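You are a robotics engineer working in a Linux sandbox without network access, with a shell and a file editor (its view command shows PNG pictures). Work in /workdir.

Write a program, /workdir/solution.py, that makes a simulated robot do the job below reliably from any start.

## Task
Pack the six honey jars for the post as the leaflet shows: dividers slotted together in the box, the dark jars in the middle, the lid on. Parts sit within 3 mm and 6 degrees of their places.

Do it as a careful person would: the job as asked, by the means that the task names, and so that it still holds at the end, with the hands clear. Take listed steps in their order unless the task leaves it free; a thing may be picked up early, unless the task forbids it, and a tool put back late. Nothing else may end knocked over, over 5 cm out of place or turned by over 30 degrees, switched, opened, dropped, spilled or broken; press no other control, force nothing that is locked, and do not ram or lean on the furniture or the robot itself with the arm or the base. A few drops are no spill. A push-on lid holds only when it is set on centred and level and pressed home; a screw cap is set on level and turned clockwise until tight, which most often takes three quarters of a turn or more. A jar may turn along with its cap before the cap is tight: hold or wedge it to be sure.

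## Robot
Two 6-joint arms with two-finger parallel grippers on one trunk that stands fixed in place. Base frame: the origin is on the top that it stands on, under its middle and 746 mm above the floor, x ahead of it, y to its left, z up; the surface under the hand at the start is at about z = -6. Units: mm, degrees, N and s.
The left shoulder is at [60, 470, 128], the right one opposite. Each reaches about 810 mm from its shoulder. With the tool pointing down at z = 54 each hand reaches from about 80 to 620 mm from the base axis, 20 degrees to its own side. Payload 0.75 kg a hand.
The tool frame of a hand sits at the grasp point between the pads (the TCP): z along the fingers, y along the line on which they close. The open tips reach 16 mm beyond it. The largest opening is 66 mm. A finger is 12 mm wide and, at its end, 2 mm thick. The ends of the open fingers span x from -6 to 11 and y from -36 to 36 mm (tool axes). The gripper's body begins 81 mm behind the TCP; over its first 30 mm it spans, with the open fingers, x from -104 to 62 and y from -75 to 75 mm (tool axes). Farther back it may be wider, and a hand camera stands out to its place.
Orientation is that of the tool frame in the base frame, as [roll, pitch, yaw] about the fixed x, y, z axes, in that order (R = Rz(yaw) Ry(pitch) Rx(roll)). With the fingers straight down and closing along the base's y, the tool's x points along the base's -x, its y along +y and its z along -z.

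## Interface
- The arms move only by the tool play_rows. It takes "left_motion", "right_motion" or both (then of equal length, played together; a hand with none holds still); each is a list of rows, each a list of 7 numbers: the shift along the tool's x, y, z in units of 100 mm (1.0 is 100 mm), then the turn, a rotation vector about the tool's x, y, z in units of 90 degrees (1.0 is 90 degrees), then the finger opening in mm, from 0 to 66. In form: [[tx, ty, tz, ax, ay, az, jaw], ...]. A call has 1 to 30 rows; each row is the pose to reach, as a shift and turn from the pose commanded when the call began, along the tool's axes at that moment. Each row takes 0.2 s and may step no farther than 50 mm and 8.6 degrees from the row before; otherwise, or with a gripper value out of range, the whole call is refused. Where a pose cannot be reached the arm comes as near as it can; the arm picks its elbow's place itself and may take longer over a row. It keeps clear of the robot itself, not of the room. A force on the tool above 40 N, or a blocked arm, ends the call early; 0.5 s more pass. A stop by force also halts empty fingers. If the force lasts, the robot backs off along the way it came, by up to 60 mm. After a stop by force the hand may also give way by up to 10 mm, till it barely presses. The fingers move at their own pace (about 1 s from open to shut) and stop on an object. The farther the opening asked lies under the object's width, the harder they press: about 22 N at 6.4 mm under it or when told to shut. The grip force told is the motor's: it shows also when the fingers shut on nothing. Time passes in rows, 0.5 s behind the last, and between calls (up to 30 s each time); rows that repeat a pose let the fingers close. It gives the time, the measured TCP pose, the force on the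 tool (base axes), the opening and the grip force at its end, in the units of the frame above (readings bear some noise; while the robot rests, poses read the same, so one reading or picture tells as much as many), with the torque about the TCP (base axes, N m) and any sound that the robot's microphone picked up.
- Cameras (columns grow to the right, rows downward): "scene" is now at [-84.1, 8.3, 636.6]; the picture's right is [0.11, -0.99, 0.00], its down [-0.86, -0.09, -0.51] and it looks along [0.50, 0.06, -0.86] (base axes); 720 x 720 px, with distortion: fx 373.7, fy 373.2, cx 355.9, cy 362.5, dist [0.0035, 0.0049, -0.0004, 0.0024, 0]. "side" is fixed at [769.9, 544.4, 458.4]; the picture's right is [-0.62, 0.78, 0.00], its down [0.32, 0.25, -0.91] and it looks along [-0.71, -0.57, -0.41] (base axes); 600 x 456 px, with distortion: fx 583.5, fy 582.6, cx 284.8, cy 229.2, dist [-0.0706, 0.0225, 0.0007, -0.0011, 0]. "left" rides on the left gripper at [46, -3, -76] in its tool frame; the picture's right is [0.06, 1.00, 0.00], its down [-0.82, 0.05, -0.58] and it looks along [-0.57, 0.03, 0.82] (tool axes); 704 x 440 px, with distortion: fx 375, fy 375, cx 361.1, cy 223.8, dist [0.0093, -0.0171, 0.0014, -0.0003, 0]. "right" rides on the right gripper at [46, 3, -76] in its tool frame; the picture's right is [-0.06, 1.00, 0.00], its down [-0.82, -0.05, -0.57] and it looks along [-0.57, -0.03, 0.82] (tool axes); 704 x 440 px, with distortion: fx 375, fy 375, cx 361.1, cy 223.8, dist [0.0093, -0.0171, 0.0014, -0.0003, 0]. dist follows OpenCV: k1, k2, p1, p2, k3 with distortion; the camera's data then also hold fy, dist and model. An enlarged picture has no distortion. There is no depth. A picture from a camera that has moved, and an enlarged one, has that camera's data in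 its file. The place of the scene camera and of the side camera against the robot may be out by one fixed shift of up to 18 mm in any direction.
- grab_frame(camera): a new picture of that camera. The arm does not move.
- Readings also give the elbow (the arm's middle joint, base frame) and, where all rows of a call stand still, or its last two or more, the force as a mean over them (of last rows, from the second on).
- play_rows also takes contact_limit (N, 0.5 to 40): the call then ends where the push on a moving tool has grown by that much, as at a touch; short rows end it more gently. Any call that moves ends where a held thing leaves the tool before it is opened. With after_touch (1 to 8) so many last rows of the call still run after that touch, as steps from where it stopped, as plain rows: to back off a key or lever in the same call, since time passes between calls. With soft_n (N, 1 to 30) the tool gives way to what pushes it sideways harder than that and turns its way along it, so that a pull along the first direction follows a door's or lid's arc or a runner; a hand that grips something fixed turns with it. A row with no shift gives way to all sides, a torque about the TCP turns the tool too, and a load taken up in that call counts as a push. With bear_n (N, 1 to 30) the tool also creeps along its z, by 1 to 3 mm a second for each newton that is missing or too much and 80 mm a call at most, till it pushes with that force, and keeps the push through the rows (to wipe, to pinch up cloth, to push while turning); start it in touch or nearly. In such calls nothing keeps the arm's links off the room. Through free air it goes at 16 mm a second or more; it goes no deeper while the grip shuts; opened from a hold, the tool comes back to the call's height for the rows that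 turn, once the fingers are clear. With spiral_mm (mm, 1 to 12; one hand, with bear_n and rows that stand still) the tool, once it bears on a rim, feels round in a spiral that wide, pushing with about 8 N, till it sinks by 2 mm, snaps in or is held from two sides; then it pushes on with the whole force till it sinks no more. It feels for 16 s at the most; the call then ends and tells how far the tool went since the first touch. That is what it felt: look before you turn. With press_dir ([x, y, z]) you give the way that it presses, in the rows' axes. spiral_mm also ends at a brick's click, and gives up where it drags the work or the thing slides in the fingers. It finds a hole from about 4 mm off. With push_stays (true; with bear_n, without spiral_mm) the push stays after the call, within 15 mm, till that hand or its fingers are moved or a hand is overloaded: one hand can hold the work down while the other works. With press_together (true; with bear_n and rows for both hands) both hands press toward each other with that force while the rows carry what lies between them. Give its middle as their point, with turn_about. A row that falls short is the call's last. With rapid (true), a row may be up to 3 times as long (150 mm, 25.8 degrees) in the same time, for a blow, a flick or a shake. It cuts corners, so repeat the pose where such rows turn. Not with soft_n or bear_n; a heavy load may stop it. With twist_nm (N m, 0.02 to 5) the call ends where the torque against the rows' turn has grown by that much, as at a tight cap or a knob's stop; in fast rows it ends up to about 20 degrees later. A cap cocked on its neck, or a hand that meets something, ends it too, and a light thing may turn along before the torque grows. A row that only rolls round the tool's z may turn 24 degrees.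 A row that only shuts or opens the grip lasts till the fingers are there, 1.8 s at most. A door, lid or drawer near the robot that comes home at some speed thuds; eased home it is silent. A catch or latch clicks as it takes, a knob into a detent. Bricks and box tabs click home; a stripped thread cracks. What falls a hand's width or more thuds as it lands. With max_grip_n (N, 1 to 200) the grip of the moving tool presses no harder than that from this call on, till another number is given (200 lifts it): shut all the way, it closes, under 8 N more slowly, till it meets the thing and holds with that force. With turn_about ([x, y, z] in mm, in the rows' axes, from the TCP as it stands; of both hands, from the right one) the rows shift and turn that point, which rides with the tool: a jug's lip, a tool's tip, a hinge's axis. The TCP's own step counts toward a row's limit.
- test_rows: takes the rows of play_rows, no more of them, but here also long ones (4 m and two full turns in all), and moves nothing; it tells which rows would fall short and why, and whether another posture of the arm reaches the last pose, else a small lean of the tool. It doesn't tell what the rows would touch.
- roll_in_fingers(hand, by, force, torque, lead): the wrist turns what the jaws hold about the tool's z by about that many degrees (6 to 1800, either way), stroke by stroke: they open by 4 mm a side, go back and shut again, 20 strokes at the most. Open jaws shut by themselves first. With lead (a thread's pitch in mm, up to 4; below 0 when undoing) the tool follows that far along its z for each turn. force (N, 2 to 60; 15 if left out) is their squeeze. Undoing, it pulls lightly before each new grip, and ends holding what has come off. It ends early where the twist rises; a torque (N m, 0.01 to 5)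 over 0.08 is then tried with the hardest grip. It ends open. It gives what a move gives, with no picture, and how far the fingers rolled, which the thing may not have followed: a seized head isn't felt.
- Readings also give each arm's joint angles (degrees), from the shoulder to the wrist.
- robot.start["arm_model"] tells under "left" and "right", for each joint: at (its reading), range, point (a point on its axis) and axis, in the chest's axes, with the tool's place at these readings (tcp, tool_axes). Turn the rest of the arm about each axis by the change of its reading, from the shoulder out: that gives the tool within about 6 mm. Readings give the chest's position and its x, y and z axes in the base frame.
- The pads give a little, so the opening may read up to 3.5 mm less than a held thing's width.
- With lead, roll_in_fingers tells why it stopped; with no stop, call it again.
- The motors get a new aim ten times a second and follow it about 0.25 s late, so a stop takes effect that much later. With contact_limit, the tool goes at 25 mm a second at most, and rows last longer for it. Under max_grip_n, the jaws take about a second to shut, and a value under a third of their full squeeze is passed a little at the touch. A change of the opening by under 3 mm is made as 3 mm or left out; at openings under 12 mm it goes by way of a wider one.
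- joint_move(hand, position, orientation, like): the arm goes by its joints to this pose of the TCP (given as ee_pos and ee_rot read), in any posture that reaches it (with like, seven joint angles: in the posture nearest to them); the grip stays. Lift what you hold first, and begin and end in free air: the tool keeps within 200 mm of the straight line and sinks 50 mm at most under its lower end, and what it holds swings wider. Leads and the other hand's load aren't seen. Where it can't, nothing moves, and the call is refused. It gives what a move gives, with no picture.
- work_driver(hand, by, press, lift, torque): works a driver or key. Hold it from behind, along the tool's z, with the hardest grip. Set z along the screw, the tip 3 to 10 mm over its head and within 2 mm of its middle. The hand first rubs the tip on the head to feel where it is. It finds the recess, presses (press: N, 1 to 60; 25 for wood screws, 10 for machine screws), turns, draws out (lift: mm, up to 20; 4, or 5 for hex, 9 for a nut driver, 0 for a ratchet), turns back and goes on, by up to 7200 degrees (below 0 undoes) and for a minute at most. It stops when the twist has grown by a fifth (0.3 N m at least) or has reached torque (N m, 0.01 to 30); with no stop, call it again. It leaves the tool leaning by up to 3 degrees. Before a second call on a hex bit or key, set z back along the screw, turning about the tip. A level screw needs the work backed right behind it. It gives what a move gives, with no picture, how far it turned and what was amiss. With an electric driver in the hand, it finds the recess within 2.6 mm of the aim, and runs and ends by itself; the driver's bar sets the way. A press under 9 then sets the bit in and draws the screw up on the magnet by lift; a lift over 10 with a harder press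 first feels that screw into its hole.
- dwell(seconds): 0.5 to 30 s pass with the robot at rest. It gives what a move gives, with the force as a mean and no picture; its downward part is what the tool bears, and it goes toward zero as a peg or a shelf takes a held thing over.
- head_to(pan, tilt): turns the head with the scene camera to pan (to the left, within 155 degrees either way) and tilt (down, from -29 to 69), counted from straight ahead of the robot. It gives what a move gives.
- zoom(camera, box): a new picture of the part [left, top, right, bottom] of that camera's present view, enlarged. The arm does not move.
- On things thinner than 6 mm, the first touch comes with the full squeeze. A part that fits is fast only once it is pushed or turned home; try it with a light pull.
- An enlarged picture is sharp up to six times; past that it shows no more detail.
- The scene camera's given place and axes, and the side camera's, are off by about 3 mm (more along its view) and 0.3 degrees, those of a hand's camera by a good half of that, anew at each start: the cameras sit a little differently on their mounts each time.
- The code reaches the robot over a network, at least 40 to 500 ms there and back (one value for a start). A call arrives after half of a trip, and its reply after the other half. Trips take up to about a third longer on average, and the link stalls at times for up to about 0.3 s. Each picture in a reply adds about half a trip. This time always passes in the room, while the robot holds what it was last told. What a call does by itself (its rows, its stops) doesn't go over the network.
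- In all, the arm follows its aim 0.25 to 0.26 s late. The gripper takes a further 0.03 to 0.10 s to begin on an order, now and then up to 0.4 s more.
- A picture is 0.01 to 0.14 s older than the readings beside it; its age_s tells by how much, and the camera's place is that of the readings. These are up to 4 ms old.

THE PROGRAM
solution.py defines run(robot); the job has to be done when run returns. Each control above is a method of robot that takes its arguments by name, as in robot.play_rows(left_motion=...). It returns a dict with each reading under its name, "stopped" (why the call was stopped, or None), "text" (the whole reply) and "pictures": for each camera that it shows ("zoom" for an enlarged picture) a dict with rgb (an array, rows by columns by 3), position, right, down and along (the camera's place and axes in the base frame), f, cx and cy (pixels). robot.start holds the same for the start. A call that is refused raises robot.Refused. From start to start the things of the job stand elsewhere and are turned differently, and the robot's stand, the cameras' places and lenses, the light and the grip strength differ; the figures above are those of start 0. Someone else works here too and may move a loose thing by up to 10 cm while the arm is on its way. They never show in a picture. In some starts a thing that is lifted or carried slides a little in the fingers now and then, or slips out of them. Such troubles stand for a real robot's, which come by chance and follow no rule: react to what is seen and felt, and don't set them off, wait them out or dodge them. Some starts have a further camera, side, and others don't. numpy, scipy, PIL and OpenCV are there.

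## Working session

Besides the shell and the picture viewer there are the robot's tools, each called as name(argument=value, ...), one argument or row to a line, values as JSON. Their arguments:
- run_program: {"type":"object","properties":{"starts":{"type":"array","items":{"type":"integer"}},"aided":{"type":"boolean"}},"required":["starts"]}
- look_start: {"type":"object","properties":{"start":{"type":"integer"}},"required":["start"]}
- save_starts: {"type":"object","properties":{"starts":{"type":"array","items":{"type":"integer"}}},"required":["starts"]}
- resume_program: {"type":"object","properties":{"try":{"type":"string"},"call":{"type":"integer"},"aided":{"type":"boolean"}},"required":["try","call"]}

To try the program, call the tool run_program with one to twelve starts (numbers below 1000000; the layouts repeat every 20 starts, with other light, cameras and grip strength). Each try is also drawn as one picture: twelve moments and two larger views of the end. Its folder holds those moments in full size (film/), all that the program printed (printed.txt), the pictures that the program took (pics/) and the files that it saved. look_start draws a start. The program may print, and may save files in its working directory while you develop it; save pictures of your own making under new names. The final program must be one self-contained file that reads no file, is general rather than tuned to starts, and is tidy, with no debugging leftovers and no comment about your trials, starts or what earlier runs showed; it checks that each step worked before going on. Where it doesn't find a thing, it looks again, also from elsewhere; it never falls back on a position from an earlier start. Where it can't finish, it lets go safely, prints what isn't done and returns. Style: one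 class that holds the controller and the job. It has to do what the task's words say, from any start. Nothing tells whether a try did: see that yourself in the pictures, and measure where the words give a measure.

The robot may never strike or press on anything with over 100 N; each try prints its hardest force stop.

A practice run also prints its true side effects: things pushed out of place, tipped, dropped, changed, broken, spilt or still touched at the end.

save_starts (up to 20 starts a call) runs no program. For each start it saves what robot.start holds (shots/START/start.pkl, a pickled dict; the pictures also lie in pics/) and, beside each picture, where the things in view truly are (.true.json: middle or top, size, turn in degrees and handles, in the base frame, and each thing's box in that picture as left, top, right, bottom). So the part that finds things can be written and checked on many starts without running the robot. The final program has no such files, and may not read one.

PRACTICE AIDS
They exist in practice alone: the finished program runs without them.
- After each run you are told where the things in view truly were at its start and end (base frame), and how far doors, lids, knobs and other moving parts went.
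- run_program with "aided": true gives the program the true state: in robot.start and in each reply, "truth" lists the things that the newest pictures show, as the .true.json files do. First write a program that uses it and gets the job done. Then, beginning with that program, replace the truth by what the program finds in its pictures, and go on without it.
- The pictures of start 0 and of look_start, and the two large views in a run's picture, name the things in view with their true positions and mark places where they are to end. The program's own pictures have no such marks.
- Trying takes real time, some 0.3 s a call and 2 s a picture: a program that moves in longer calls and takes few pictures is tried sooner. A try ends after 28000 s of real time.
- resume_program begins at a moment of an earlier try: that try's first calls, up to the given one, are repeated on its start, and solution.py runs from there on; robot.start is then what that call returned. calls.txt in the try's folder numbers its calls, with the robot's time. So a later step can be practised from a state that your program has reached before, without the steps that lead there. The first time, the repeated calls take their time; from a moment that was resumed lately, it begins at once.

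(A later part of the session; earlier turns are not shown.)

```bash
cd /workdir; python3 -c "
import pickle,json
for i in range(20):
    s=pickle.load(open(f'shots/{i}/start.pkl','rb'))
    t=json.load(open(f'shots/{i}/pics/000_scene.true.json'))
    print('==',i,list(s['pictures']),s['left_ee_pos'],s['right_ee_pos'],s['head pan, tilt'],s['pictures']['scene']['position'],s['pictures']['scene']['f'],s['pictures']['left']['f'],s['chest position'])
    for th in t['things']:
        print('   ',th['name'],th['centre'],th.get('size'),th.get('yaw'),th.get('foot_top_z'))
"
python3 -c "
from PIL import Image
ims=[Image.open(f'/workdir/shots/{i}/pics/000_scene.png').crop((100,100,640,520)) for i in range(20)]
for k in range(2):
    W=Image.new('RGB',(540*3,420*4))
    for j,im in enumerate(ims[k*10:k*10+10]):
        W.paste(im,((j%3)*540,(j//3)*420))
    W.save(f'/workdir/pics/all{k}.png')
"
```

```text
== 0 ['scene', 'right', 'left', 'side'] [336.8, 110.6, 214.0] [317.3, -157.5, 215.3] [6.2, 59.5] [-84.1   8.3 636.6] 373.7 375.0 [0.1, -0.1, 128.1]
    honey gift box [169.0, 65.0, 14.0] [167.0, 115.0, 40.0] 94.0 [-6.0, 34.0]
    long card divider [264.0, 277.0, 20.0] [159.0, 3.0, 36.0] -91.0 [2.0, 38.0]
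    short card divider [164.0, 278.0, 20.0] [107.0, 3.0, 36.0] -91.0 [2.0, 38.0]
    short card divider [214.0, 278.0, 20.0] [107.0, 3.0, 36.0] -91.0 [2.0, 38.0]
    green box lid [352.0, 276.0, 40.0] [177.0, 125.0, 77.0] -91.0 [2.0, 79.0]
    light honey jar [237.0, -133.0, 35.0] [46.0, 46.0, 66.0] 89.0 [2.0, 68.0]
    light honey jar [154.0, -214.0, 35.0] [46.0, 46.0, 66.0] 89.0 [2.0, 68.0]
    light honey jar [319.0, -134.0, 35.0] [46.0, 46.0, 66.0] 89.0 [2.0, 68.0]
    light honey jar [236.0, -215.0, 35.0] [46.0, 46.0, 66.0] 89.0 [2.0, 68.0]
    dark honey jar [155.0, -132.0, 35.0] [46.0, 46.0, 66.0] 89.0 [2.0, 68.0]
    dark honey jar [304.0, -247.0, 35.0] [46.0, 46.0, 66.0] 46.0 [2.0, 68.0]
    jar board [236.0, -174.0, -2.0] [170.0, 250.0, 8.0] -91.0 [-6.0, 2.0]
    honey pack leaflet [518.0, 30.0, 127.0] [420.0, 193.0, 265.0] -93.0 [-6.0, 259.0]
    divider board [269.0, 277.0, 4.0] [200.0, 290.0, 20.0] -91.0 [-6.0, 14.0]
    small orange t-shirt [464.0, -401.0, 28.0] None None None
== 1 ['scene', 'right', 'left', 'side'] [352.8, 36.8, 216.8] [375.6, -279.9, 247.4] [0.1, 52.5] [-7.440e+01  2.000e-01  6.466e+02] 292.8 375.0 [-0.0, 0.1, 128.0]
    honey gift box [264.0, -32.0, 17.0] [167.0, 115.0, 40.0] 144.0 [-3.0, 37.0]
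    long card divider [270.0, 198.0, 23.0] [159.0, 3.0, 36.0] -91.0 [5.0, 41.0]
    short card divider [170.0, 199.0, 23.0] [107.0, 3.0, 36.0] -91.0 [5.0, 41.0]
    short card divider [220.0, 199.0, 23.0] [107.0, 3.0, 36.0] -91.0 [5.0, 41.0]
    green box lid [358.0, 197.0, 44.0] [177.0, 125.0, 77.0] -91.0 [5.0, 82.0]
    light honey jar [272.0, -209.0, 38.0] [46.0, 46.0, 66.0] 96.0 [5.0, 71.0]
    light honey jar [212.0, -305.0, 38.0] [46.0, 46.0, 66.0] -149.0 [5.0, 71.0]
    light honey jar [353.0, -201.0, 38.0] [46.0, 46.0, 66.0] 96.0 [5.0, 71.0]
    light honey jar [280.0, -291.0, 38.0] [46.0, 46.0, 66.0] 96.0 [5.0, 71.0]
    dark honey jar [194.0, -193.0, 38.0] [46.0, 46.0, 66.0] 130.0 [5.0, 71.0]
    dark honey jar [372.0, -308.0, 38.0] [46.0, 46.0, 66.0] -93.0 [5.0, 71.0]
    honey pack leaflet [549.0, -6.0, 130.0] [420.0, 193.0, 265.0] -93.0 [-3.0, 263.0]
    jar board [276.0, -250.0, 1.0] [170.0, 250.0, 8.0] -84.0 [-3.0, 5.0]
    divider board [275.0, 198.0, 7.0] [200.0, 290.0, 20.0] -91.0 [-3.0, 17.0]
    small orange t-shirt [499.0, -470.0, 29.0] None None None
== 2 ['scene', 'right', 'left', 'side'] [343.5, 89.0, 214.8] [331.8, -253.7, 216.9] [-2.3, 64.2] [-90.6  -2.8 630.6] 318.7 375.0 [0.1, 0.0, 128.1]
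    honey gift box [234.0, -11.0, 15.0] [167.0, 115.0, 40.0] -169.0 [-5.0, 35.0]
    long card divider [239.0, 235.0, 21.0] [159.0, 3.0, 36.0] -92.0 [3.0, 39.0]
    short card divider [140.0, 238.0, 21.0] [107.0, 3.0, 36.0] -92.0 [3.0, 39.0]
    short card divider [189.0, 237.0, 21.0] [107.0, 3.0, 36.0] -92.0 [3.0, 39.0]
    green box lid [327.0, 232.0, 42.0] [177.0, 125.0, 77.0] -92.0 [3.0, 80.0]
    light honey jar [273.0, -166.0, 36.0] [46.0, 46.0, 66.0] 101.0 [3.0, 69.0]
    light honey jar [209.0, -262.0, 36.0] [46.0, 46.0, 66.0] 101.0 [3.0, 69.0]
    light honey jar [354.0, -150.0, 36.0] [46.0, 46.0, 66.0] 101.0 [3.0, 69.0]
    light honey jar [289.0, -246.0, 36.0] [46.0, 46.0, 66.0] 101.0 [3.0, 69.0]
    dark honey jar [202.0, -167.0, 36.0] [46.0, 46.0, 66.0] -96.0 [3.0, 69.0]
    dark honey jar [370.0, -230.0, 36.0] [46.0, 46.0, 66.0] 101.0 [3.0, 69.0]
    jar board [281.0, -206.0, -1.0] [170.0, 250.0, 8.0] -79.0 [-5.0, 3.0]
    honey pack leaflet [534.0, 43.0, 128.0] [420.0, 193.0, 265.0] -87.0 [-5.0, 260.0]
    divider board [244.0, 235.0, 5.0] [200.0, 290.0, 20.0] -92.0 [-5.0, 15.0]
    small orange t-shirt [527.0, -391.0, 30.0] None None None
== 3 ['scene', 'right', 'left', 'side'] [345.8, 75.4, 211.7] [288.3, -206.1, 288.5] [6.8, 63.9] [-90.5   8.3 631. ] 310.8 375.0 [-0.0, -0.0, 127.9]
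    honey gift box [168.0, 11.0, 12.0] [167.0, 115.0, 40.0] -72.0 [-8.0, 32.0]
    long card divider [169.0, 250.0, 18.0] [159.0, 3.0, 36.0] -94.0 [0.0, 36.0]
    short card divider [69.0, 257.0, 18.0] [107.0, 3.0, 36.0] -94.0 [0.0, 36.0]
    short card divider [119.0, 253.0, 18.0] [107.0, 3.0, 36.0] -94.0 [0.0, 36.0]
    green box lid [256.0, 243.0, 38.0] [177.0, 125.0, 77.0] -94.0 [0.0, 77.0]
    light honey jar [184.0, -144.0, 33.0] [46.0, 46.0, 66.0] 91.0 [0.0, 66.0]
    light honey jar [103.0, -227.0, 33.0] [46.0, 46.0, 66.0] 91.0 [0.0, 66.0]
    light honey jar [266.0, -143.0, 33.0] [46.0, 46.0, 66.0] 91.0 [0.0, 66.0]
    light honey jar [185.0, -226.0, 33.0] [46.0, 46.0, 66.0] 91.0 [0.0, 66.0]
    dark honey jar [102.0, -145.0, 33.0] [46.0, 46.0, 66.0] 91.0 [0.0, 66.0]
    dark honey jar [256.0, -232.0, 33.0] [46.0, 46.0, 66.0] -16.0 [0.0, 66.0]
    honey pack leaflet [452.0, 32.0, 125.0] [420.0, 193.0, 265.0] -89.0 [-8.0, 257.0]
    jar board [184.0, -185.0, -4.0] [170.0, 250.0, 8.0] -89.0 [-8.0, 0.0]
    divider board [174.0, 249.0, 2.0] [200.0, 290.0, 20.0] -94.0 [-8.0, 12.0]
    small orange t-shirt [435.0, -377.0, 24.0] None None None
== 4 ['scene', 'right', 'left', 'side'] [330.6, 128.0, 210.7] [316.7, -159.6, 251.9] [3.6, 55.0] [-77.7   5.2 642.9] 327.6 375.0 [0.1, -0.1, 128.2]
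    honey gift box [233.0, 52.0, 11.0] [167.0, 115.0, 40.0] -96.0 [-9.0, 31.0]
    long card divider [283.0, 256.0, 17.0] [159.0, 3.0, 36.0] -94.0 [-1.0, 35.0]
    short card divider [183.0, 263.0, 17.0] [107.0, 3.0, 36.0] -94.0 [-1.0, 35.0]
    short card divider [233.0, 259.0, 17.0] [107.0, 3.0, 36.0] -94.0 [-1.0, 35.0]
    green box lid [371.0, 250.0, 37.0] [177.0, 125.0, 77.0] -94.0 [-1.0, 76.0]
    light honey jar [276.0, -124.0, 32.0] [46.0, 46.0, 66.0] 95.0 [-1.0, 65.0]
    light honey jar [201.0, -213.0, 32.0] [46.0, 46.0, 66.0] 95.0 [-1.0, 65.0]
    light honey jar [358.0, -117.0, 32.0] [46.0, 46.0, 66.0] 95.0 [-1.0, 65.0]
    light honey jar [283.0, -206.0, 32.0] [46.0, 46.0, 66.0] 95.0 [-1.0, 65.0]
    dark honey jar [194.0, -131.0, 32.0] [46.0, 46.0, 66.0] 95.0 [-1.0, 65.0]
    dark honey jar [358.0, -228.0, 32.0] [46.0, 46.0, 66.0] -94.0 [-1.0, 65.0]
    divider board [288.0, 256.0, 1.0] [200.0, 290.0, 20.0] -94.0 [-9.0, 11.0]
    honey pack leaflet [542.0, 47.0, 124.0] [420.0, 193.0, 265.0] -93.0 [-9.0, 256.0]
    jar board [279.0, -165.0, -5.0] [170.0, 250.0, 8.0] -85.0 [-9.0, -1.0]
    small orange t-shirt [499.0, -399.0, 25.0] None None None
== 5 ['scene', 'right', 'left', 'side'] [350.4, 53.6, 215.6] [358.3, -216.7, 217.7] [4.2, 66.8] [-94.7   4.8 627.6] 286.2 375.0 [-0.2, 0.3, 128.2]
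    honey gift box [212.0, 14.0, 16.0] [167.0, 115.0, 40.0] 113.0 [-4.0, 36.0]
    long card divider [205.0, 248.0, 22.0] [159.0, 3.0, 36.0] -83.0 [4.0, 40.0]
    short card divider [106.0, 236.0, 22.0] [107.0, 3.0, 36.0] -83.0 [4.0, 40.0]
    short card divider [155.0, 242.0, 22.0] [107.0, 3.0, 36.0] -83.0 [4.0, 40.0]
    green box lid [292.0, 258.0, 43.0] [177.0, 125.0, 77.0] -83.0 [4.0, 81.0]
    light honey jar [216.0, -193.0, 37.0] [46.0, 46.0, 66.0] 95.0 [4.0, 70.0]
    light honey jar [141.0, -281.0, 37.0] [46.0, 46.0, 66.0] 95.0 [4.0, 70.0]
    light honey jar [298.0, -186.0, 37.0] [46.0, 46.0, 66.0] 95.0 [4.0, 70.0]
    light honey jar [223.0, -274.0, 37.0] [46.0, 46.0, 66.0] 95.0 [4.0, 70.0]
    dark honey jar [151.0, -192.0, 37.0] [46.0, 46.0, 66.0] 107.0 [4.0, 70.0]
    dark honey jar [305.0, -268.0, 37.0] [46.0, 46.0, 66.0] 95.0 [4.0, 70.0]
    honey pack leaflet [490.0, 39.0, 129.0] [420.0, 193.0, 265.0] -89.0 [-4.0, 261.0]
    jar board [219.0, -234.0, 0.0] [170.0, 250.0, 8.0] -85.0 [-4.0, 4.0]
    small orange t-shirt [467.0, -405.0, 31.0] None None None
    divider board [210.0, 249.0, 6.0] [200.0, 290.0, 20.0] -83.0 [-4.0, 16.0]
== 6 ['scene', 'right', 'left', 'side'] [340.1, 100.1, 211.0] [318.0, -156.2, 211.3] [0.1, 54.9] [-7.75e+01  3.00e-01  6.43e+02] 309.9 375.0 [0.1, 0.0, 128.0]
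    honey gift box [171.0, 37.0, 11.0] [167.0, 115.0, 40.0] -85.0 [-9.0, 31.0]
    long card divider [221.0, 248.0, 17.0] [159.0, 3.0, 36.0] -93.0 [-1.0, 35.0]
    short card divider [121.0, 252.0, 17.0] [107.0, 3.0, 36.0] -93.0 [-1.0, 35.0]
    short card divider [171.0, 250.0, 17.0] [107.0, 3.0, 36.0] -93.0 [-1.0, 35.0]
    green box lid [309.0, 243.0, 38.0] [177.0, 125.0, 77.0] -93.0 [-1.0, 76.0]
    light honey jar [250.0, -152.0, 32.0] [46.0, 46.0, 66.0] 84.0 [-1.0, 65.0]
    light honey jar [160.0, -225.0, 32.0] [46.0, 46.0, 66.0] 84.0 [-1.0, 65.0]
    light honey jar [331.0, -160.0, 32.0] [46.0, 46.0, 66.0] 84.0 [-1.0, 65.0]
    light honey jar [241.0, -233.0, 32.0] [46.0, 46.0, 66.0] 84.0 [-1.0, 65.0]
    dark honey jar [180.0, -130.0, 32.0] [46.0, 46.0, 66.0] -78.0 [-1.0, 65.0]
    dark honey jar [309.0, -338.0, 14.0] [46.0, 46.0, 66.0] -5.0 [-18.0, 46.0]
    honey pack leaflet [500.0, 1.0, 124.0] [420.0, 193.0, 265.0] -91.0 [-9.0, 257.0]
    jar board [245.0, -193.0, -5.0] [170.0, 250.0, 8.0] -96.0 [-9.0, -1.0]
    divider board [226.0, 247.0, 1.0] [200.0, 290.0, 20.0] -93.0 [-9.0, 11.0]
    small orange t-shirt [472.0, -395.0, 26.0] None None None
== 7 ['scene', 'right', 'left', 'side'] [347.3, 72.6, 217.0] [384.7, -335.4, 251.3] [-3.9, 58.9] [-83.   -5.3 637.4] 340.7 375.0 [-0.2, 0.0, 127.9]
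    honey gift box [298.0, -58.0, 16.0] [167.0, 115.0, 40.0] 89.0 [-4.0, 36.0]
    long card divider [297.0, 207.0, 22.0] [159.0, 3.0, 36.0] -83.0 [4.0, 40.0]
    short card divider [197.0, 195.0, 22.0] [107.0, 3.0, 36.0] -83.0 [4.0, 40.0]
    short card divider [247.0, 201.0, 22.0] [107.0, 3.0, 36.0] -83.0 [4.0, 40.0]
    green box lid [384.0, 218.0, 43.0] [177.0, 125.0, 77.0] -83.0 [4.0, 81.0]
    light honey jar [319.0, -218.0, 37.0] [46.0, 46.0, 66.0] 92.0 [4.0, 70.0]
    light honey jar [240.0, -303.0, 37.0] [46.0, 46.0, 66.0] 92.0 [4.0, 70.0]
    light honey jar [401.0, -215.0, 37.0] [46.0, 46.0, 66.0] 92.0 [4.0, 70.0]
    light honey jar [321.0, -300.0, 37.0] [46.0, 46.0, 66.0] 92.0 [4.0, 70.0]
    dark honey jar [237.0, -221.0, 37.0] [46.0, 46.0, 66.0] 92.0 [4.0, 70.0]
    dark honey jar [413.0, -324.0, 37.0] [46.0, 46.0, 66.0] -19.0 [4.0, 70.0]
    divider board [301.0, 208.0, 6.0] [200.0, 290.0, 20.0] -83.0 [-4.0, 16.0]
    jar board [320.0, -259.0, 0.0] [170.0, 250.0, 8.0] -88.0 [-4.0, 4.0]
    honey pack leaflet [571.0, -29.0, 129.0] [420.0, 193.0, 265.0] -90.0 [-4.0, 261.0]
    small orange t-shirt [538.0, -449.0, 28.0] None None None
== 8 ['scene', 'right', 'left', 'side'] [325.6, 139.9, 237.3] [327.4, -136.4, 241.2] [10.2, 60.4] [-86.   13.4 635.5] 298.1 375.0 [-0.1, 0.0, 128.0]
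    honey gift box [282.0, 45.0, 15.0] [167.0, 115.0, 40.0] 92.0 [-5.0, 35.0]
    long card divider [341.0, 276.0, 21.0] [159.0, 3.0, 36.0] -91.0 [3.0, 39.0]
    short card divider [241.0, 278.0, 21.0] [107.0, 3.0, 36.0] -91.0 [3.0, 39.0]
    short card divider [291.0, 277.0, 21.0] [107.0, 3.0, 36.0] -91.0 [3.0, 39.0]
    green box lid [429.0, 274.0, 41.0] [177.0, 125.0, 77.0] -91.0 [3.0, 80.0]
    light honey jar [357.0, -137.0, 36.0] [46.0, 46.0, 66.0] 84.0 [3.0, 69.0]
    light honey jar [266.0, -210.0, 36.0] [46.0, 46.0, 66.0] 84.0 [3.0, 69.0]
    light honey jar [438.0, -146.0, 36.0] [46.0, 46.0, 66.0] 84.0 [3.0, 69.0]
    light honey jar [348.0, -219.0, 36.0] [46.0, 46.0, 66.0] 84.0 [3.0, 69.0]
    dark honey jar [275.0, -128.0, 36.0] [46.0, 46.0, 66.0] 84.0 [3.0, 69.0]
    dark honey jar [409.0, -251.0, 36.0] [46.0, 46.0, 66.0] 84.0 [3.0, 69.0]
    jar board [352.0, -178.0, -1.0] [170.0, 250.0, 8.0] -96.0 [-5.0, 3.0]
    divider board [346.0, 276.0, 5.0] [200.0, 290.0, 20.0] -91.0 [-5.0, 15.0]
    honey pack leaflet [608.0, 26.0, 127.0] [420.0, 193.0, 265.0] -89.0 [-5.0, 260.0]
    small orange t-shirt [583.0, -400.0, 29.0] None None None
== 9 ['scene', 'right', 'left', 'side'] [282.9, 66.4, 274.3] [293.4, -197.5, 270.8] [-0.5, 63.9] [-9.000e+01 -6.000e-01  6.311e+02] 313.1 375.0 [-0.0, -0.0, 128.1]
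    honey gift box [132.0, 12.0, 19.0] [167.0, 115.0, 40.0] 95.0 [-1.0, 39.0]
    long card divider [202.0, 234.0, 25.0] [159.0, 3.0, 36.0] -93.0 [7.0, 43.0]
    short card divider [103.0, 239.0, 25.0] [107.0, 3.0, 36.0] -93.0 [7.0, 43.0]
    short card divider [152.0, 236.0, 25.0] [107.0, 3.0, 36.0] -93.0 [7.0, 43.0]
    green box lid [290.0, 230.0, 45.0] [177.0, 125.0, 77.0] -93.0 [7.0, 84.0]
    light honey jar [216.0, -193.0, 40.0] [46.0, 46.0, 66.0] 90.0 [7.0, 73.0]
    light honey jar [144.0, -285.0, 40.0] [46.0, 46.0, 66.0] -91.0 [7.0, 73.0]
    light honey jar [298.0, -193.0, 40.0] [46.0, 46.0, 66.0] 90.0 [7.0, 73.0]
    light honey jar [216.0, -275.0, 40.0] [46.0, 46.0, 66.0] 90.0 [7.0, 73.0]
    dark honey jar [132.0, -170.0, 40.0] [46.0, 46.0, 66.0] 153.0 [7.0, 73.0]
    dark honey jar [278.0, -293.0, 40.0] [46.0, 46.0, 66.0] 179.0 [7.0, 73.0]
    jar board [216.0, -234.0, 3.0] [170.0, 250.0, 8.0] -90.0 [-1.0, 7.0]
    honey pack leaflet [478.0, -12.0, 132.0] [420.0, 193.0, 265.0] -93.0 [-1.0, 264.0]
    divider board [207.0, 234.0, 9.0] [200.0, 290.0, 20.0] -93.0 [-1.0, 19.0]
    small orange t-shirt [428.0, -417.0, 33.0] None None None
== 10 ['scene', 'right', 'left', 'side'] [338.8, 106.0, 260.7] [286.3, -209.1, 282.0] [3.1, 61.3] [-86.3   4.1 634.3] 353.9 375.0 [0.1, -0.2, 128.1]
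    honey gift box [239.0, 17.0, 15.0] [167.0, 115.0, 40.0] -156.0 [-5.0, 35.0]
    long card divider [294.0, 232.0, 21.0] [159.0, 3.0, 36.0] -95.0 [3.0, 39.0]
    short card divider [194.0, 241.0, 21.0] [107.0, 3.0, 36.0] -95.0 [3.0, 39.0]
    short card divider [244.0, 237.0, 21.0] [107.0, 3.0, 36.0] -95.0 [3.0, 39.0]
    green box lid [381.0, 225.0, 42.0] [177.0, 125.0, 77.0] -95.0 [3.0, 80.0]
    light honey jar [253.0, -168.0, 36.0] [46.0, 46.0, 66.0] 17.0 [3.0, 69.0]
    light honey jar [195.0, -258.0, 36.0] [46.0, 46.0, 66.0] 97.0 [3.0, 69.0]
    light honey jar [348.0, -158.0, 36.0] [46.0, 46.0, 66.0] 97.0 [3.0, 69.0]
    light honey jar [276.0, -248.0, 36.0] [46.0, 46.0, 66.0] 97.0 [3.0, 69.0]
    dark honey jar [185.0, -176.0, 36.0] [46.0, 46.0, 66.0] 97.0 [3.0, 69.0]
    dark honey jar [368.0, -277.0, 36.0] [46.0, 46.0, 66.0] 1.0 [3.0, 69.0]
    jar board [271.0, -208.0, -1.0] [170.0, 250.0, 8.0] -83.0 [-5.0, 3.0]
    divider board [299.0, 232.0, 5.0] [200.0, 290.0, 20.0] -95.0 [-5.0, 15.0]
    honey pack leaflet [558.0, 11.0, 128.0] [420.0, 193.0, 265.0] -95.0 [-5.0, 261.0]
    small orange t-shirt [490.0, -418.0, 30.0] None None None
== 11 ['scene', 'right', 'left', 'side'] [330.9, 127.2, 235.9] [325.8, -138.5, 212.9] [14.5, 53.2] [-78.   21.1 645.6] 276.7 375.0 [0.1, 0.1, 127.9]
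    honey gift box [254.0, 59.0, 13.0] [167.0, 115.0, 40.0] -88.0 [-7.0, 33.0]
    long card divider [251.0, 287.0, 19.0] [159.0, 3.0, 36.0] -77.0 [1.0, 37.0]
    short card divider [154.0, 265.0, 19.0] [107.0, 3.0, 36.0] -77.0 [1.0, 37.0]
    short card divider [203.0, 276.0, 19.0] [107.0, 3.0, 36.0] -77.0 [1.0, 37.0]
    green box lid [335.0, 322.0, 40.0] [177.0, 125.0, 77.0] -81.0 [1.0, 78.0]
    light honey jar [293.0, -121.0, 34.0] [46.0, 46.0, 66.0] 107.0 [1.0, 67.0]
    light honey jar [238.0, -223.0, 34.0] [46.0, 46.0, 66.0] 107.0 [1.0, 67.0]
    light honey jar [371.0, -97.0, 34.0] [46.0, 46.0, 66.0] 107.0 [1.0, 67.0]
    light honey jar [317.0, -199.0, 34.0] [46.0, 46.0, 66.0] 107.0 [1.0, 67.0]
    dark honey jar [214.0, -145.0, 34.0] [46.0, 46.0, 66.0] 107.0 [1.0, 67.0]
    dark honey jar [398.0, -195.0, 34.0] [46.0, 46.0, 66.0] -50.0 [1.0, 67.0]
    jar board [305.0, -160.0, -3.0] [170.0, 250.0, 8.0] -73.0 [-7.0, 1.0]
    honey pack leaflet [550.0, 71.0, 126.0] [420.0, 193.0, 265.0] -87.0 [-7.0, 259.0]
    divider board [256.0, 289.0, 3.0] [200.0, 290.0, 20.0] -77.0 [-7.0, 13.0]
    small orange t-shirt [543.0, -337.0, 28.0] None None None
== 12 ['scene', 'right', 'left', 'side'] [332.0, 123.4, 248.6] [358.0, -216.5, 238.6] [1.0, 56.1] [-79.    1.5 641.3] 344.6 375.0 [0.0, -0.1, 127.9]
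    honey gift box [221.0, 30.0, 11.0] [167.0, 115.0, 40.0] 21.0 [-9.0, 31.0]
    long card divider [268.0, 260.0, 17.0] [159.0, 3.0, 36.0] -89.0 [-1.0, 35.0]
    short card divider [168.0, 258.0, 17.0] [107.0, 3.0, 36.0] -89.0 [-1.0, 35.0]
    short card divider [218.0, 259.0, 17.0] [107.0, 3.0, 36.0] -89.0 [-1.0, 35.0]
    green box lid [356.0, 261.0, 38.0] [177.0, 125.0, 77.0] -89.0 [-1.0, 76.0]
    light honey jar [269.0, -167.0, 32.0] [46.0, 46.0, 66.0] 88.0 [-1.0, 65.0]
    light honey jar [184.0, -247.0, 32.0] [46.0, 46.0, 66.0] 88.0 [-1.0, 65.0]
    light honey jar [351.0, -170.0, 32.0] [46.0, 46.0, 66.0] 88.0 [-1.0, 65.0]
    light honey jar [266.0, -249.0, 32.0] [46.0, 46.0, 66.0] 88.0 [-1.0, 65.0]
    dark honey jar [187.0, -151.0, 32.0] [46.0, 46.0, 66.0] -31.0 [-1.0, 65.0]
    dark honey jar [365.0, -273.0, 32.0] [46.0, 46.0, 66.0] 101.0 [-1.0, 65.0]
    jar board [268.0, -208.0, -5.0] [170.0, 250.0, 8.0] -92.0 [-9.0, -1.0]
    honey pack leaflet [534.0, 26.0, 124.0] [420.0, 193.0, 265.0] -91.0 [-9.0, 257.0]
    divider board [273.0, 260.0, 1.0] [200.0, 290.0, 20.0] -89.0 [-9.0, 11.0]
    small orange t-shirt [498.0, -401.0, 26.0] None None None
== 13 ['scene', 'right', 'left', 'side'] [345.4, 79.3, 215.9] [338.4, -246.3, 217.6] [4.0, 55.1] [-77.9   5.6 642.7] 332.1 375.0 [-0.1, 0.1, 128.1]
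    honey gift box [216.0, -11.0, 17.0] [167.0, 115.0, 40.0] -128.0 [-3.0, 37.0]
    long card divider [252.0, 281.0, 23.0] [159.0, 3.0, 36.0] -82.0 [5.0, 41.0]
    short card divider [153.0, 267.0, 23.0] [107.0, 3.0, 36.0] -82.0 [5.0, 41.0]
    short card divider [202.0, 274.0, 23.0] [107.0, 3.0, 36.0] -82.0 [5.0, 41.0]
    green box lid [339.0, 293.0, 43.0] [177.0, 125.0, 77.0] -82.0 [5.0, 82.0]
    light honey jar [262.0, -184.0, 38.0] [46.0, 46.0, 66.0] 84.0 [5.0, 71.0]
    light honey jar [172.0, -258.0, 38.0] [46.0, 46.0, 66.0] 84.0 [5.0, 71.0]
    light honey jar [343.0, -193.0, 38.0] [46.0, 46.0, 66.0] 84.0 [5.0, 71.0]
    light honey jar [254.0, -266.0, 38.0] [46.0, 46.0, 66.0] 84.0 [5.0, 71.0]
    dark honey jar [180.0, -176.0, 38.0] [46.0, 46.0, 66.0] 84.0 [5.0, 71.0]
    dark honey jar [335.0, -274.0, 38.0] [46.0, 46.0, 66.0] 84.0 [5.0, 71.0]
    jar board [258.0, -225.0, 1.0] [170.0, 250.0, 8.0] -96.0 [-3.0, 5.0]
    honey pack leaflet [525.0, 19.0, 129.0] [420.0, 193.0, 265.0] -94.0 [-3.0, 262.0]
    small orange t-shirt [468.0, -411.0, 31.0] None None None
    divider board [257.0, 282.0, 7.0] [200.0, 290.0, 20.0] -82.0 [-3.0, 17.0]
== 14 ['scene', 'right', 'left', 'side'] [351.8, 43.3, 214.5] [282.5, -214.7, 317.6] [-1.6, 68.0] [-96.4  -1.7 626.2] 291.0 375.0 [-0.0, 0.1, 127.9]
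    honey gift box [232.0, 0.0, 15.0] [167.0, 115.0, 40.0] 157.0 [-5.0, 35.0]
    long card divider [266.0, 235.0, 21.0] [159.0, 3.0, 36.0] -89.0 [3.0, 39.0]
    short card divider [166.0, 233.0, 21.0] [107.0, 3.0, 36.0] -89.0 [3.0, 39.0]
    short card divider [216.0, 234.0, 21.0] [107.0, 3.0, 36.0] -89.0 [3.0, 39.0]
    green box lid [354.0, 236.0, 41.0] [177.0, 125.0, 77.0] -89.0 [3.0, 80.0]
    light honey jar [294.0, -203.0, 36.0] [46.0, 46.0, 66.0] 87.0 [3.0, 69.0]
    light honey jar [208.0, -280.0, 36.0] [46.0, 46.0, 66.0] 87.0 [3.0, 69.0]
    light honey jar [376.0, -207.0, 36.0] [46.0, 46.0, 66.0] 87.0 [3.0, 69.0]
    light honey jar [290.0, -284.0, 36.0] [46.0, 46.0, 66.0] 87.0 [3.0, 69.0]
    dark honey jar [212.0, -165.0, 36.0] [46.0, 46.0, 66.0] 144.0 [3.0, 69.0]
    dark honey jar [404.0, -305.0, 36.0] [46.0, 46.0, 66.0] -42.0 [3.0, 69.0]
    honey pack leaflet [554.0, 125.0, 127.0] [420.0, 193.0, 265.0] -89.0 [-5.0, 260.0]
    divider board [271.0, 235.0, 5.0] [200.0, 290.0, 20.0] -89.0 [-5.0, 15.0]
    jar board [292.0, -243.0, -1.0] [170.0, 250.0, 8.0] -93.0 [-5.0, 3.0]
    small orange t-shirt [545.0, -429.0, 29.0] None None None
== 15 ['scene', 'right', 'left', 'side'] [395.9, 469.5, 273.0] [282.6, -419.3, 277.6] [-0.2, 64.2] [-9.040e+01 -2.000e-01  6.306e+02] 340.4 375.0 [0.1, -0.0, 127.9]
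    honey gift box [133.0, -39.0, 17.0] [167.0, 115.0, 40.0] 85.0 [-3.0, 37.0]
    long card divider [146.0, 184.0, 23.0] [159.0, 3.0, 36.0] -84.0 [5.0, 41.0]
    short card divider [47.0, 174.0, 23.0] [107.0, 3.0, 36.0] -84.0 [5.0, 41.0]
    short card divider [97.0, 179.0, 23.0] [107.0, 3.0, 36.0] -84.0 [5.0, 41.0]
    green box lid [234.0, 193.0, 44.0] [177.0, 125.0, 77.0] -84.0 [5.0, 82.0]
    light honey jar [179.0, -190.0, 38.0] [46.0, 46.0, 66.0] 93.0 [5.0, 71.0]
    light honey jar [100.0, -276.0, 38.0] [46.0, 46.0, 66.0] 93.0 [5.0, 71.0]
    light honey jar [261.0, -187.0, 38.0] [46.0, 46.0, 66.0] 93.0 [5.0, 71.0]
    light honey jar [182.0, -272.0, 38.0] [46.0, 46.0, 66.0] 93.0 [5.0, 71.0]
    dark honey jar [97.0, -194.0, 38.0] [46.0, 46.0, 66.0] 93.0 [5.0, 71.0]
    dark honey jar [271.0, -308.0, 38.0] [46.0, 46.0, 66.0] 34.0 [5.0, 71.0]
    small orange t-shirt [432.0, -435.0, 29.0] None None None
    jar board [180.0, -231.0, 1.0] [170.0, 250.0, 8.0] -87.0 [-3.0, 5.0]
== 16 ['scene', 'right', 'left', 'side'] [351.5, 47.1, 210.8] [366.2, -350.6, 236.6] [-3.7, 59.0] [-83.1  -5.  637.3] 284.4 375.0 [0.1, -0.0, 127.8]
    honey gift box [147.0, -28.0, 11.0] [167.0, 115.0, 40.0] -104.0 [-9.0, 31.0]
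    long card divider [193.0, 234.0, 17.0] [159.0, 3.0, 36.0] -89.0 [-1.0, 35.0]
    short card divider [93.0, 231.0, 17.0] [107.0, 3.0, 36.0] -89.0 [-1.0, 35.0]
    short card divider [143.0, 232.0, 17.0] [107.0, 3.0, 36.0] -89.0 [-1.0, 35.0]
    green box lid [281.0, 236.0, 38.0] [177.0, 125.0, 77.0] -89.0 [-1.0, 76.0]
    light honey jar [215.0, -199.0, 32.0] [46.0, 46.0, 66.0] 89.0 [-1.0, 65.0]
    light honey jar [132.0, -280.0, 32.0] [46.0, 46.0, 66.0] 89.0 [-1.0, 65.0]
    light honey jar [297.0, -200.0, 32.0] [46.0, 46.0, 66.0] 89.0 [-1.0, 65.0]
    light honey jar [214.0, -281.0, 32.0] [46.0, 46.0, 66.0] 89.0 [-1.0, 65.0]
    dark honey jar [133.0, -198.0, 32.0] [46.0, 46.0, 66.0] 89.0 [-1.0, 65.0]
    dark honey jar [304.0, -313.0, 32.0] [46.0, 46.0, 66.0] -7.0 [-1.0, 65.0]
    honey pack leaflet [473.0, -22.0, 124.0] [420.0, 193.0, 265.0] -93.0 [-9.0, 257.0]
    small orange t-shirt [435.0, -446.0, 26.0] None None None
    jar board [214.0, -240.0, -5.0] [170.0, 250.0, 8.0] -91.0 [-9.0, -1.0]
    divider board [198.0, 234.0, 1.0] [200.0, 290.0, 20.0] -89.0 [-9.0, 11.0]
== 17 ['scene', 'right', 'left', 'side'] [336.8, 109.9, 213.8] [316.8, -158.3, 242.9] [4.4, 57.6] [-81.3   6.  639.2] 372.3 375.0 [0.0, 0.1, 127.9]
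    honey gift box [217.0, 14.0, 15.0] [167.0, 115.0, 40.0] -89.0 [-5.0, 35.0]
    long card divider [269.0, 255.0, 21.0] [159.0, 3.0, 36.0] -103.0 [3.0, 39.0]
    short card divider [172.0, 278.0, 21.0] [107.0, 3.0, 36.0] -103.0 [3.0, 39.0]
    short card divider [220.0, 266.0, 21.0] [107.0, 3.0, 36.0] -103.0 [3.0, 39.0]
    green box lid [355.0, 235.0, 41.0] [177.0, 125.0, 77.0] -103.0 [3.0, 80.0]
    light honey jar [271.0, -161.0, 36.0] [46.0, 46.0, 66.0] 82.0 [3.0, 69.0]
    light honey jar [178.0, -230.0, 36.0] [46.0, 46.0, 66.0] 82.0 [3.0, 69.0]
    light honey jar [353.0, -172.0, 36.0] [46.0, 46.0, 66.0] 82.0 [3.0, 69.0]
    light honey jar [260.0, -242.0, 36.0] [46.0, 46.0, 66.0] 82.0 [3.0, 69.0]
    dark honey jar [200.0, -128.0, 36.0] [46.0, 46.0, 66.0] -61.0 [3.0, 69.0]
    dark honey jar [341.0, -254.0, 36.0] [46.0, 46.0, 66.0] 82.0 [3.0, 69.0]
    jar board [266.0, -201.0, -1.0] [170.0, 250.0, 8.0] -98.0 [-5.0, 3.0]
    divider board [274.0, 254.0, 5.0] [200.0, 290.0, 20.0] -103.0 [-5.0, 15.0]
    honey pack leaflet [542.0, -14.0, 127.0] [420.0, 193.0, 265.0] -94.0 [-5.0, 260.0]
    small orange t-shirt [485.0, -413.0, 26.0] None None None
== 18 ['scene', 'right', 'left', 'side'] [344.9, 81.8, 214.0] [321.4, -148.8, 270.2] [2.3, 61.7] [-86.9   3.  633.7] 352.5 375.0 [0.1, 0.1, 128.0]
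    honey gift box [197.0, 27.0, 14.0] [167.0, 115.0, 40.0] 77.0 [-6.0, 34.0]
    long card divider [239.0, 254.0, 20.0] [159.0, 3.0, 36.0] -91.0 [2.0, 38.0]
    short card divider [139.0, 257.0, 20.0] [107.0, 3.0, 36.0] -91.0 [2.0, 38.0]
    short card divider [189.0, 256.0, 20.0] [107.0, 3.0, 36.0] -91.0 [2.0, 38.0]
    green box lid [327.0, 252.0, 41.0] [177.0, 125.0, 77.0] -91.0 [2.0, 79.0]
    light honey jar [240.0, -145.0, 35.0] [46.0, 46.0, 66.0] 81.0 [2.0, 68.0]
    light honey jar [146.0, -213.0, 35.0] [46.0, 46.0, 66.0] 81.0 [2.0, 68.0]
    light honey jar [321.0, -158.0, 35.0] [46.0, 46.0, 66.0] 81.0 [2.0, 68.0]
    light honey jar [227.0, -226.0, 35.0] [46.0, 46.0, 66.0] 81.0 [2.0, 68.0]
    dark honey jar [173.0, -117.0, 35.0] [46.0, 46.0, 66.0] -145.0 [2.0, 68.0]
    dark honey jar [300.0, -268.0, 35.0] [46.0, 46.0, 66.0] 68.0 [2.0, 68.0]
    honey pack leaflet [503.0, 13.0, 127.0] [420.0, 193.0, 265.0] -91.0 [-6.0, 259.0]
    jar board [234.0, -186.0, -2.0] [170.0, 250.0, 8.0] -99.0 [-6.0, 2.0]
    divider board [244.0, 254.0, 4.0] [200.0, 290.0, 20.0] -91.0 [-6.0, 14.0]
    small orange t-shirt [464.0, -393.0, 29.0] None None None
== 19 ['scene', 'right', 'left', 'side'] [336.5, 110.6, 264.3] [383.9, -250.2, 220.4] [5.3, 53.5] [-76.    7.9 645.1] 317.0 375.0 [-0.0, -0.1, 127.9]
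    honey gift box [268.0, -16.0, 20.0] [167.0, 115.0, 40.0] -91.0 [0.0, 40.0]
    long card divider [296.0, 245.0, 26.0] [159.0, 3.0, 36.0] -98.0 [8.0, 44.0]
    short card divider [197.0, 259.0, 26.0] [107.0, 3.0, 36.0] -98.0 [8.0, 44.0]
    short card divider [246.0, 252.0, 26.0] [107.0, 3.0, 36.0] -98.0 [8.0, 44.0]
    green box lid [383.0, 233.0, 46.0] [177.0, 125.0, 77.0] -98.0 [8.0, 85.0]
    light honey jar [316.0, -183.0, 41.0] [46.0, 46.0, 66.0] 81.0 [8.0, 74.0]
    light honey jar [223.0, -252.0, 41.0] [46.0, 46.0, 66.0] 81.0 [8.0, 74.0]
    light honey jar [397.0, -195.0, 41.0] [46.0, 46.0, 66.0] 81.0 [8.0, 74.0]
    light honey jar [304.0, -264.0, 41.0] [46.0, 46.0, 66.0] 81.0 [8.0, 74.0]
    dark honey jar [235.0, -171.0, 41.0] [46.0, 46.0, 66.0] 81.0 [8.0, 74.0]
    dark honey jar [385.0, -276.0, 41.0] [46.0, 46.0, 66.0] 81.0 [8.0, 74.0]
    jar board [310.0, -224.0, 4.0] [170.0, 250.0, 8.0] -99.0 [0.0, 8.0]
    small orange t-shirt [540.0, -396.0, 34.0] None None None
    divider board [301.0, 245.0, 10.0] [200.0, 290.0, 20.0] -98.0 [0.0, 20.0]
    honey pack leaflet [571.0, 26.0, 132.0] [420.0, 193.0, 265.0] -91.0 [0.0, 265.0]
```

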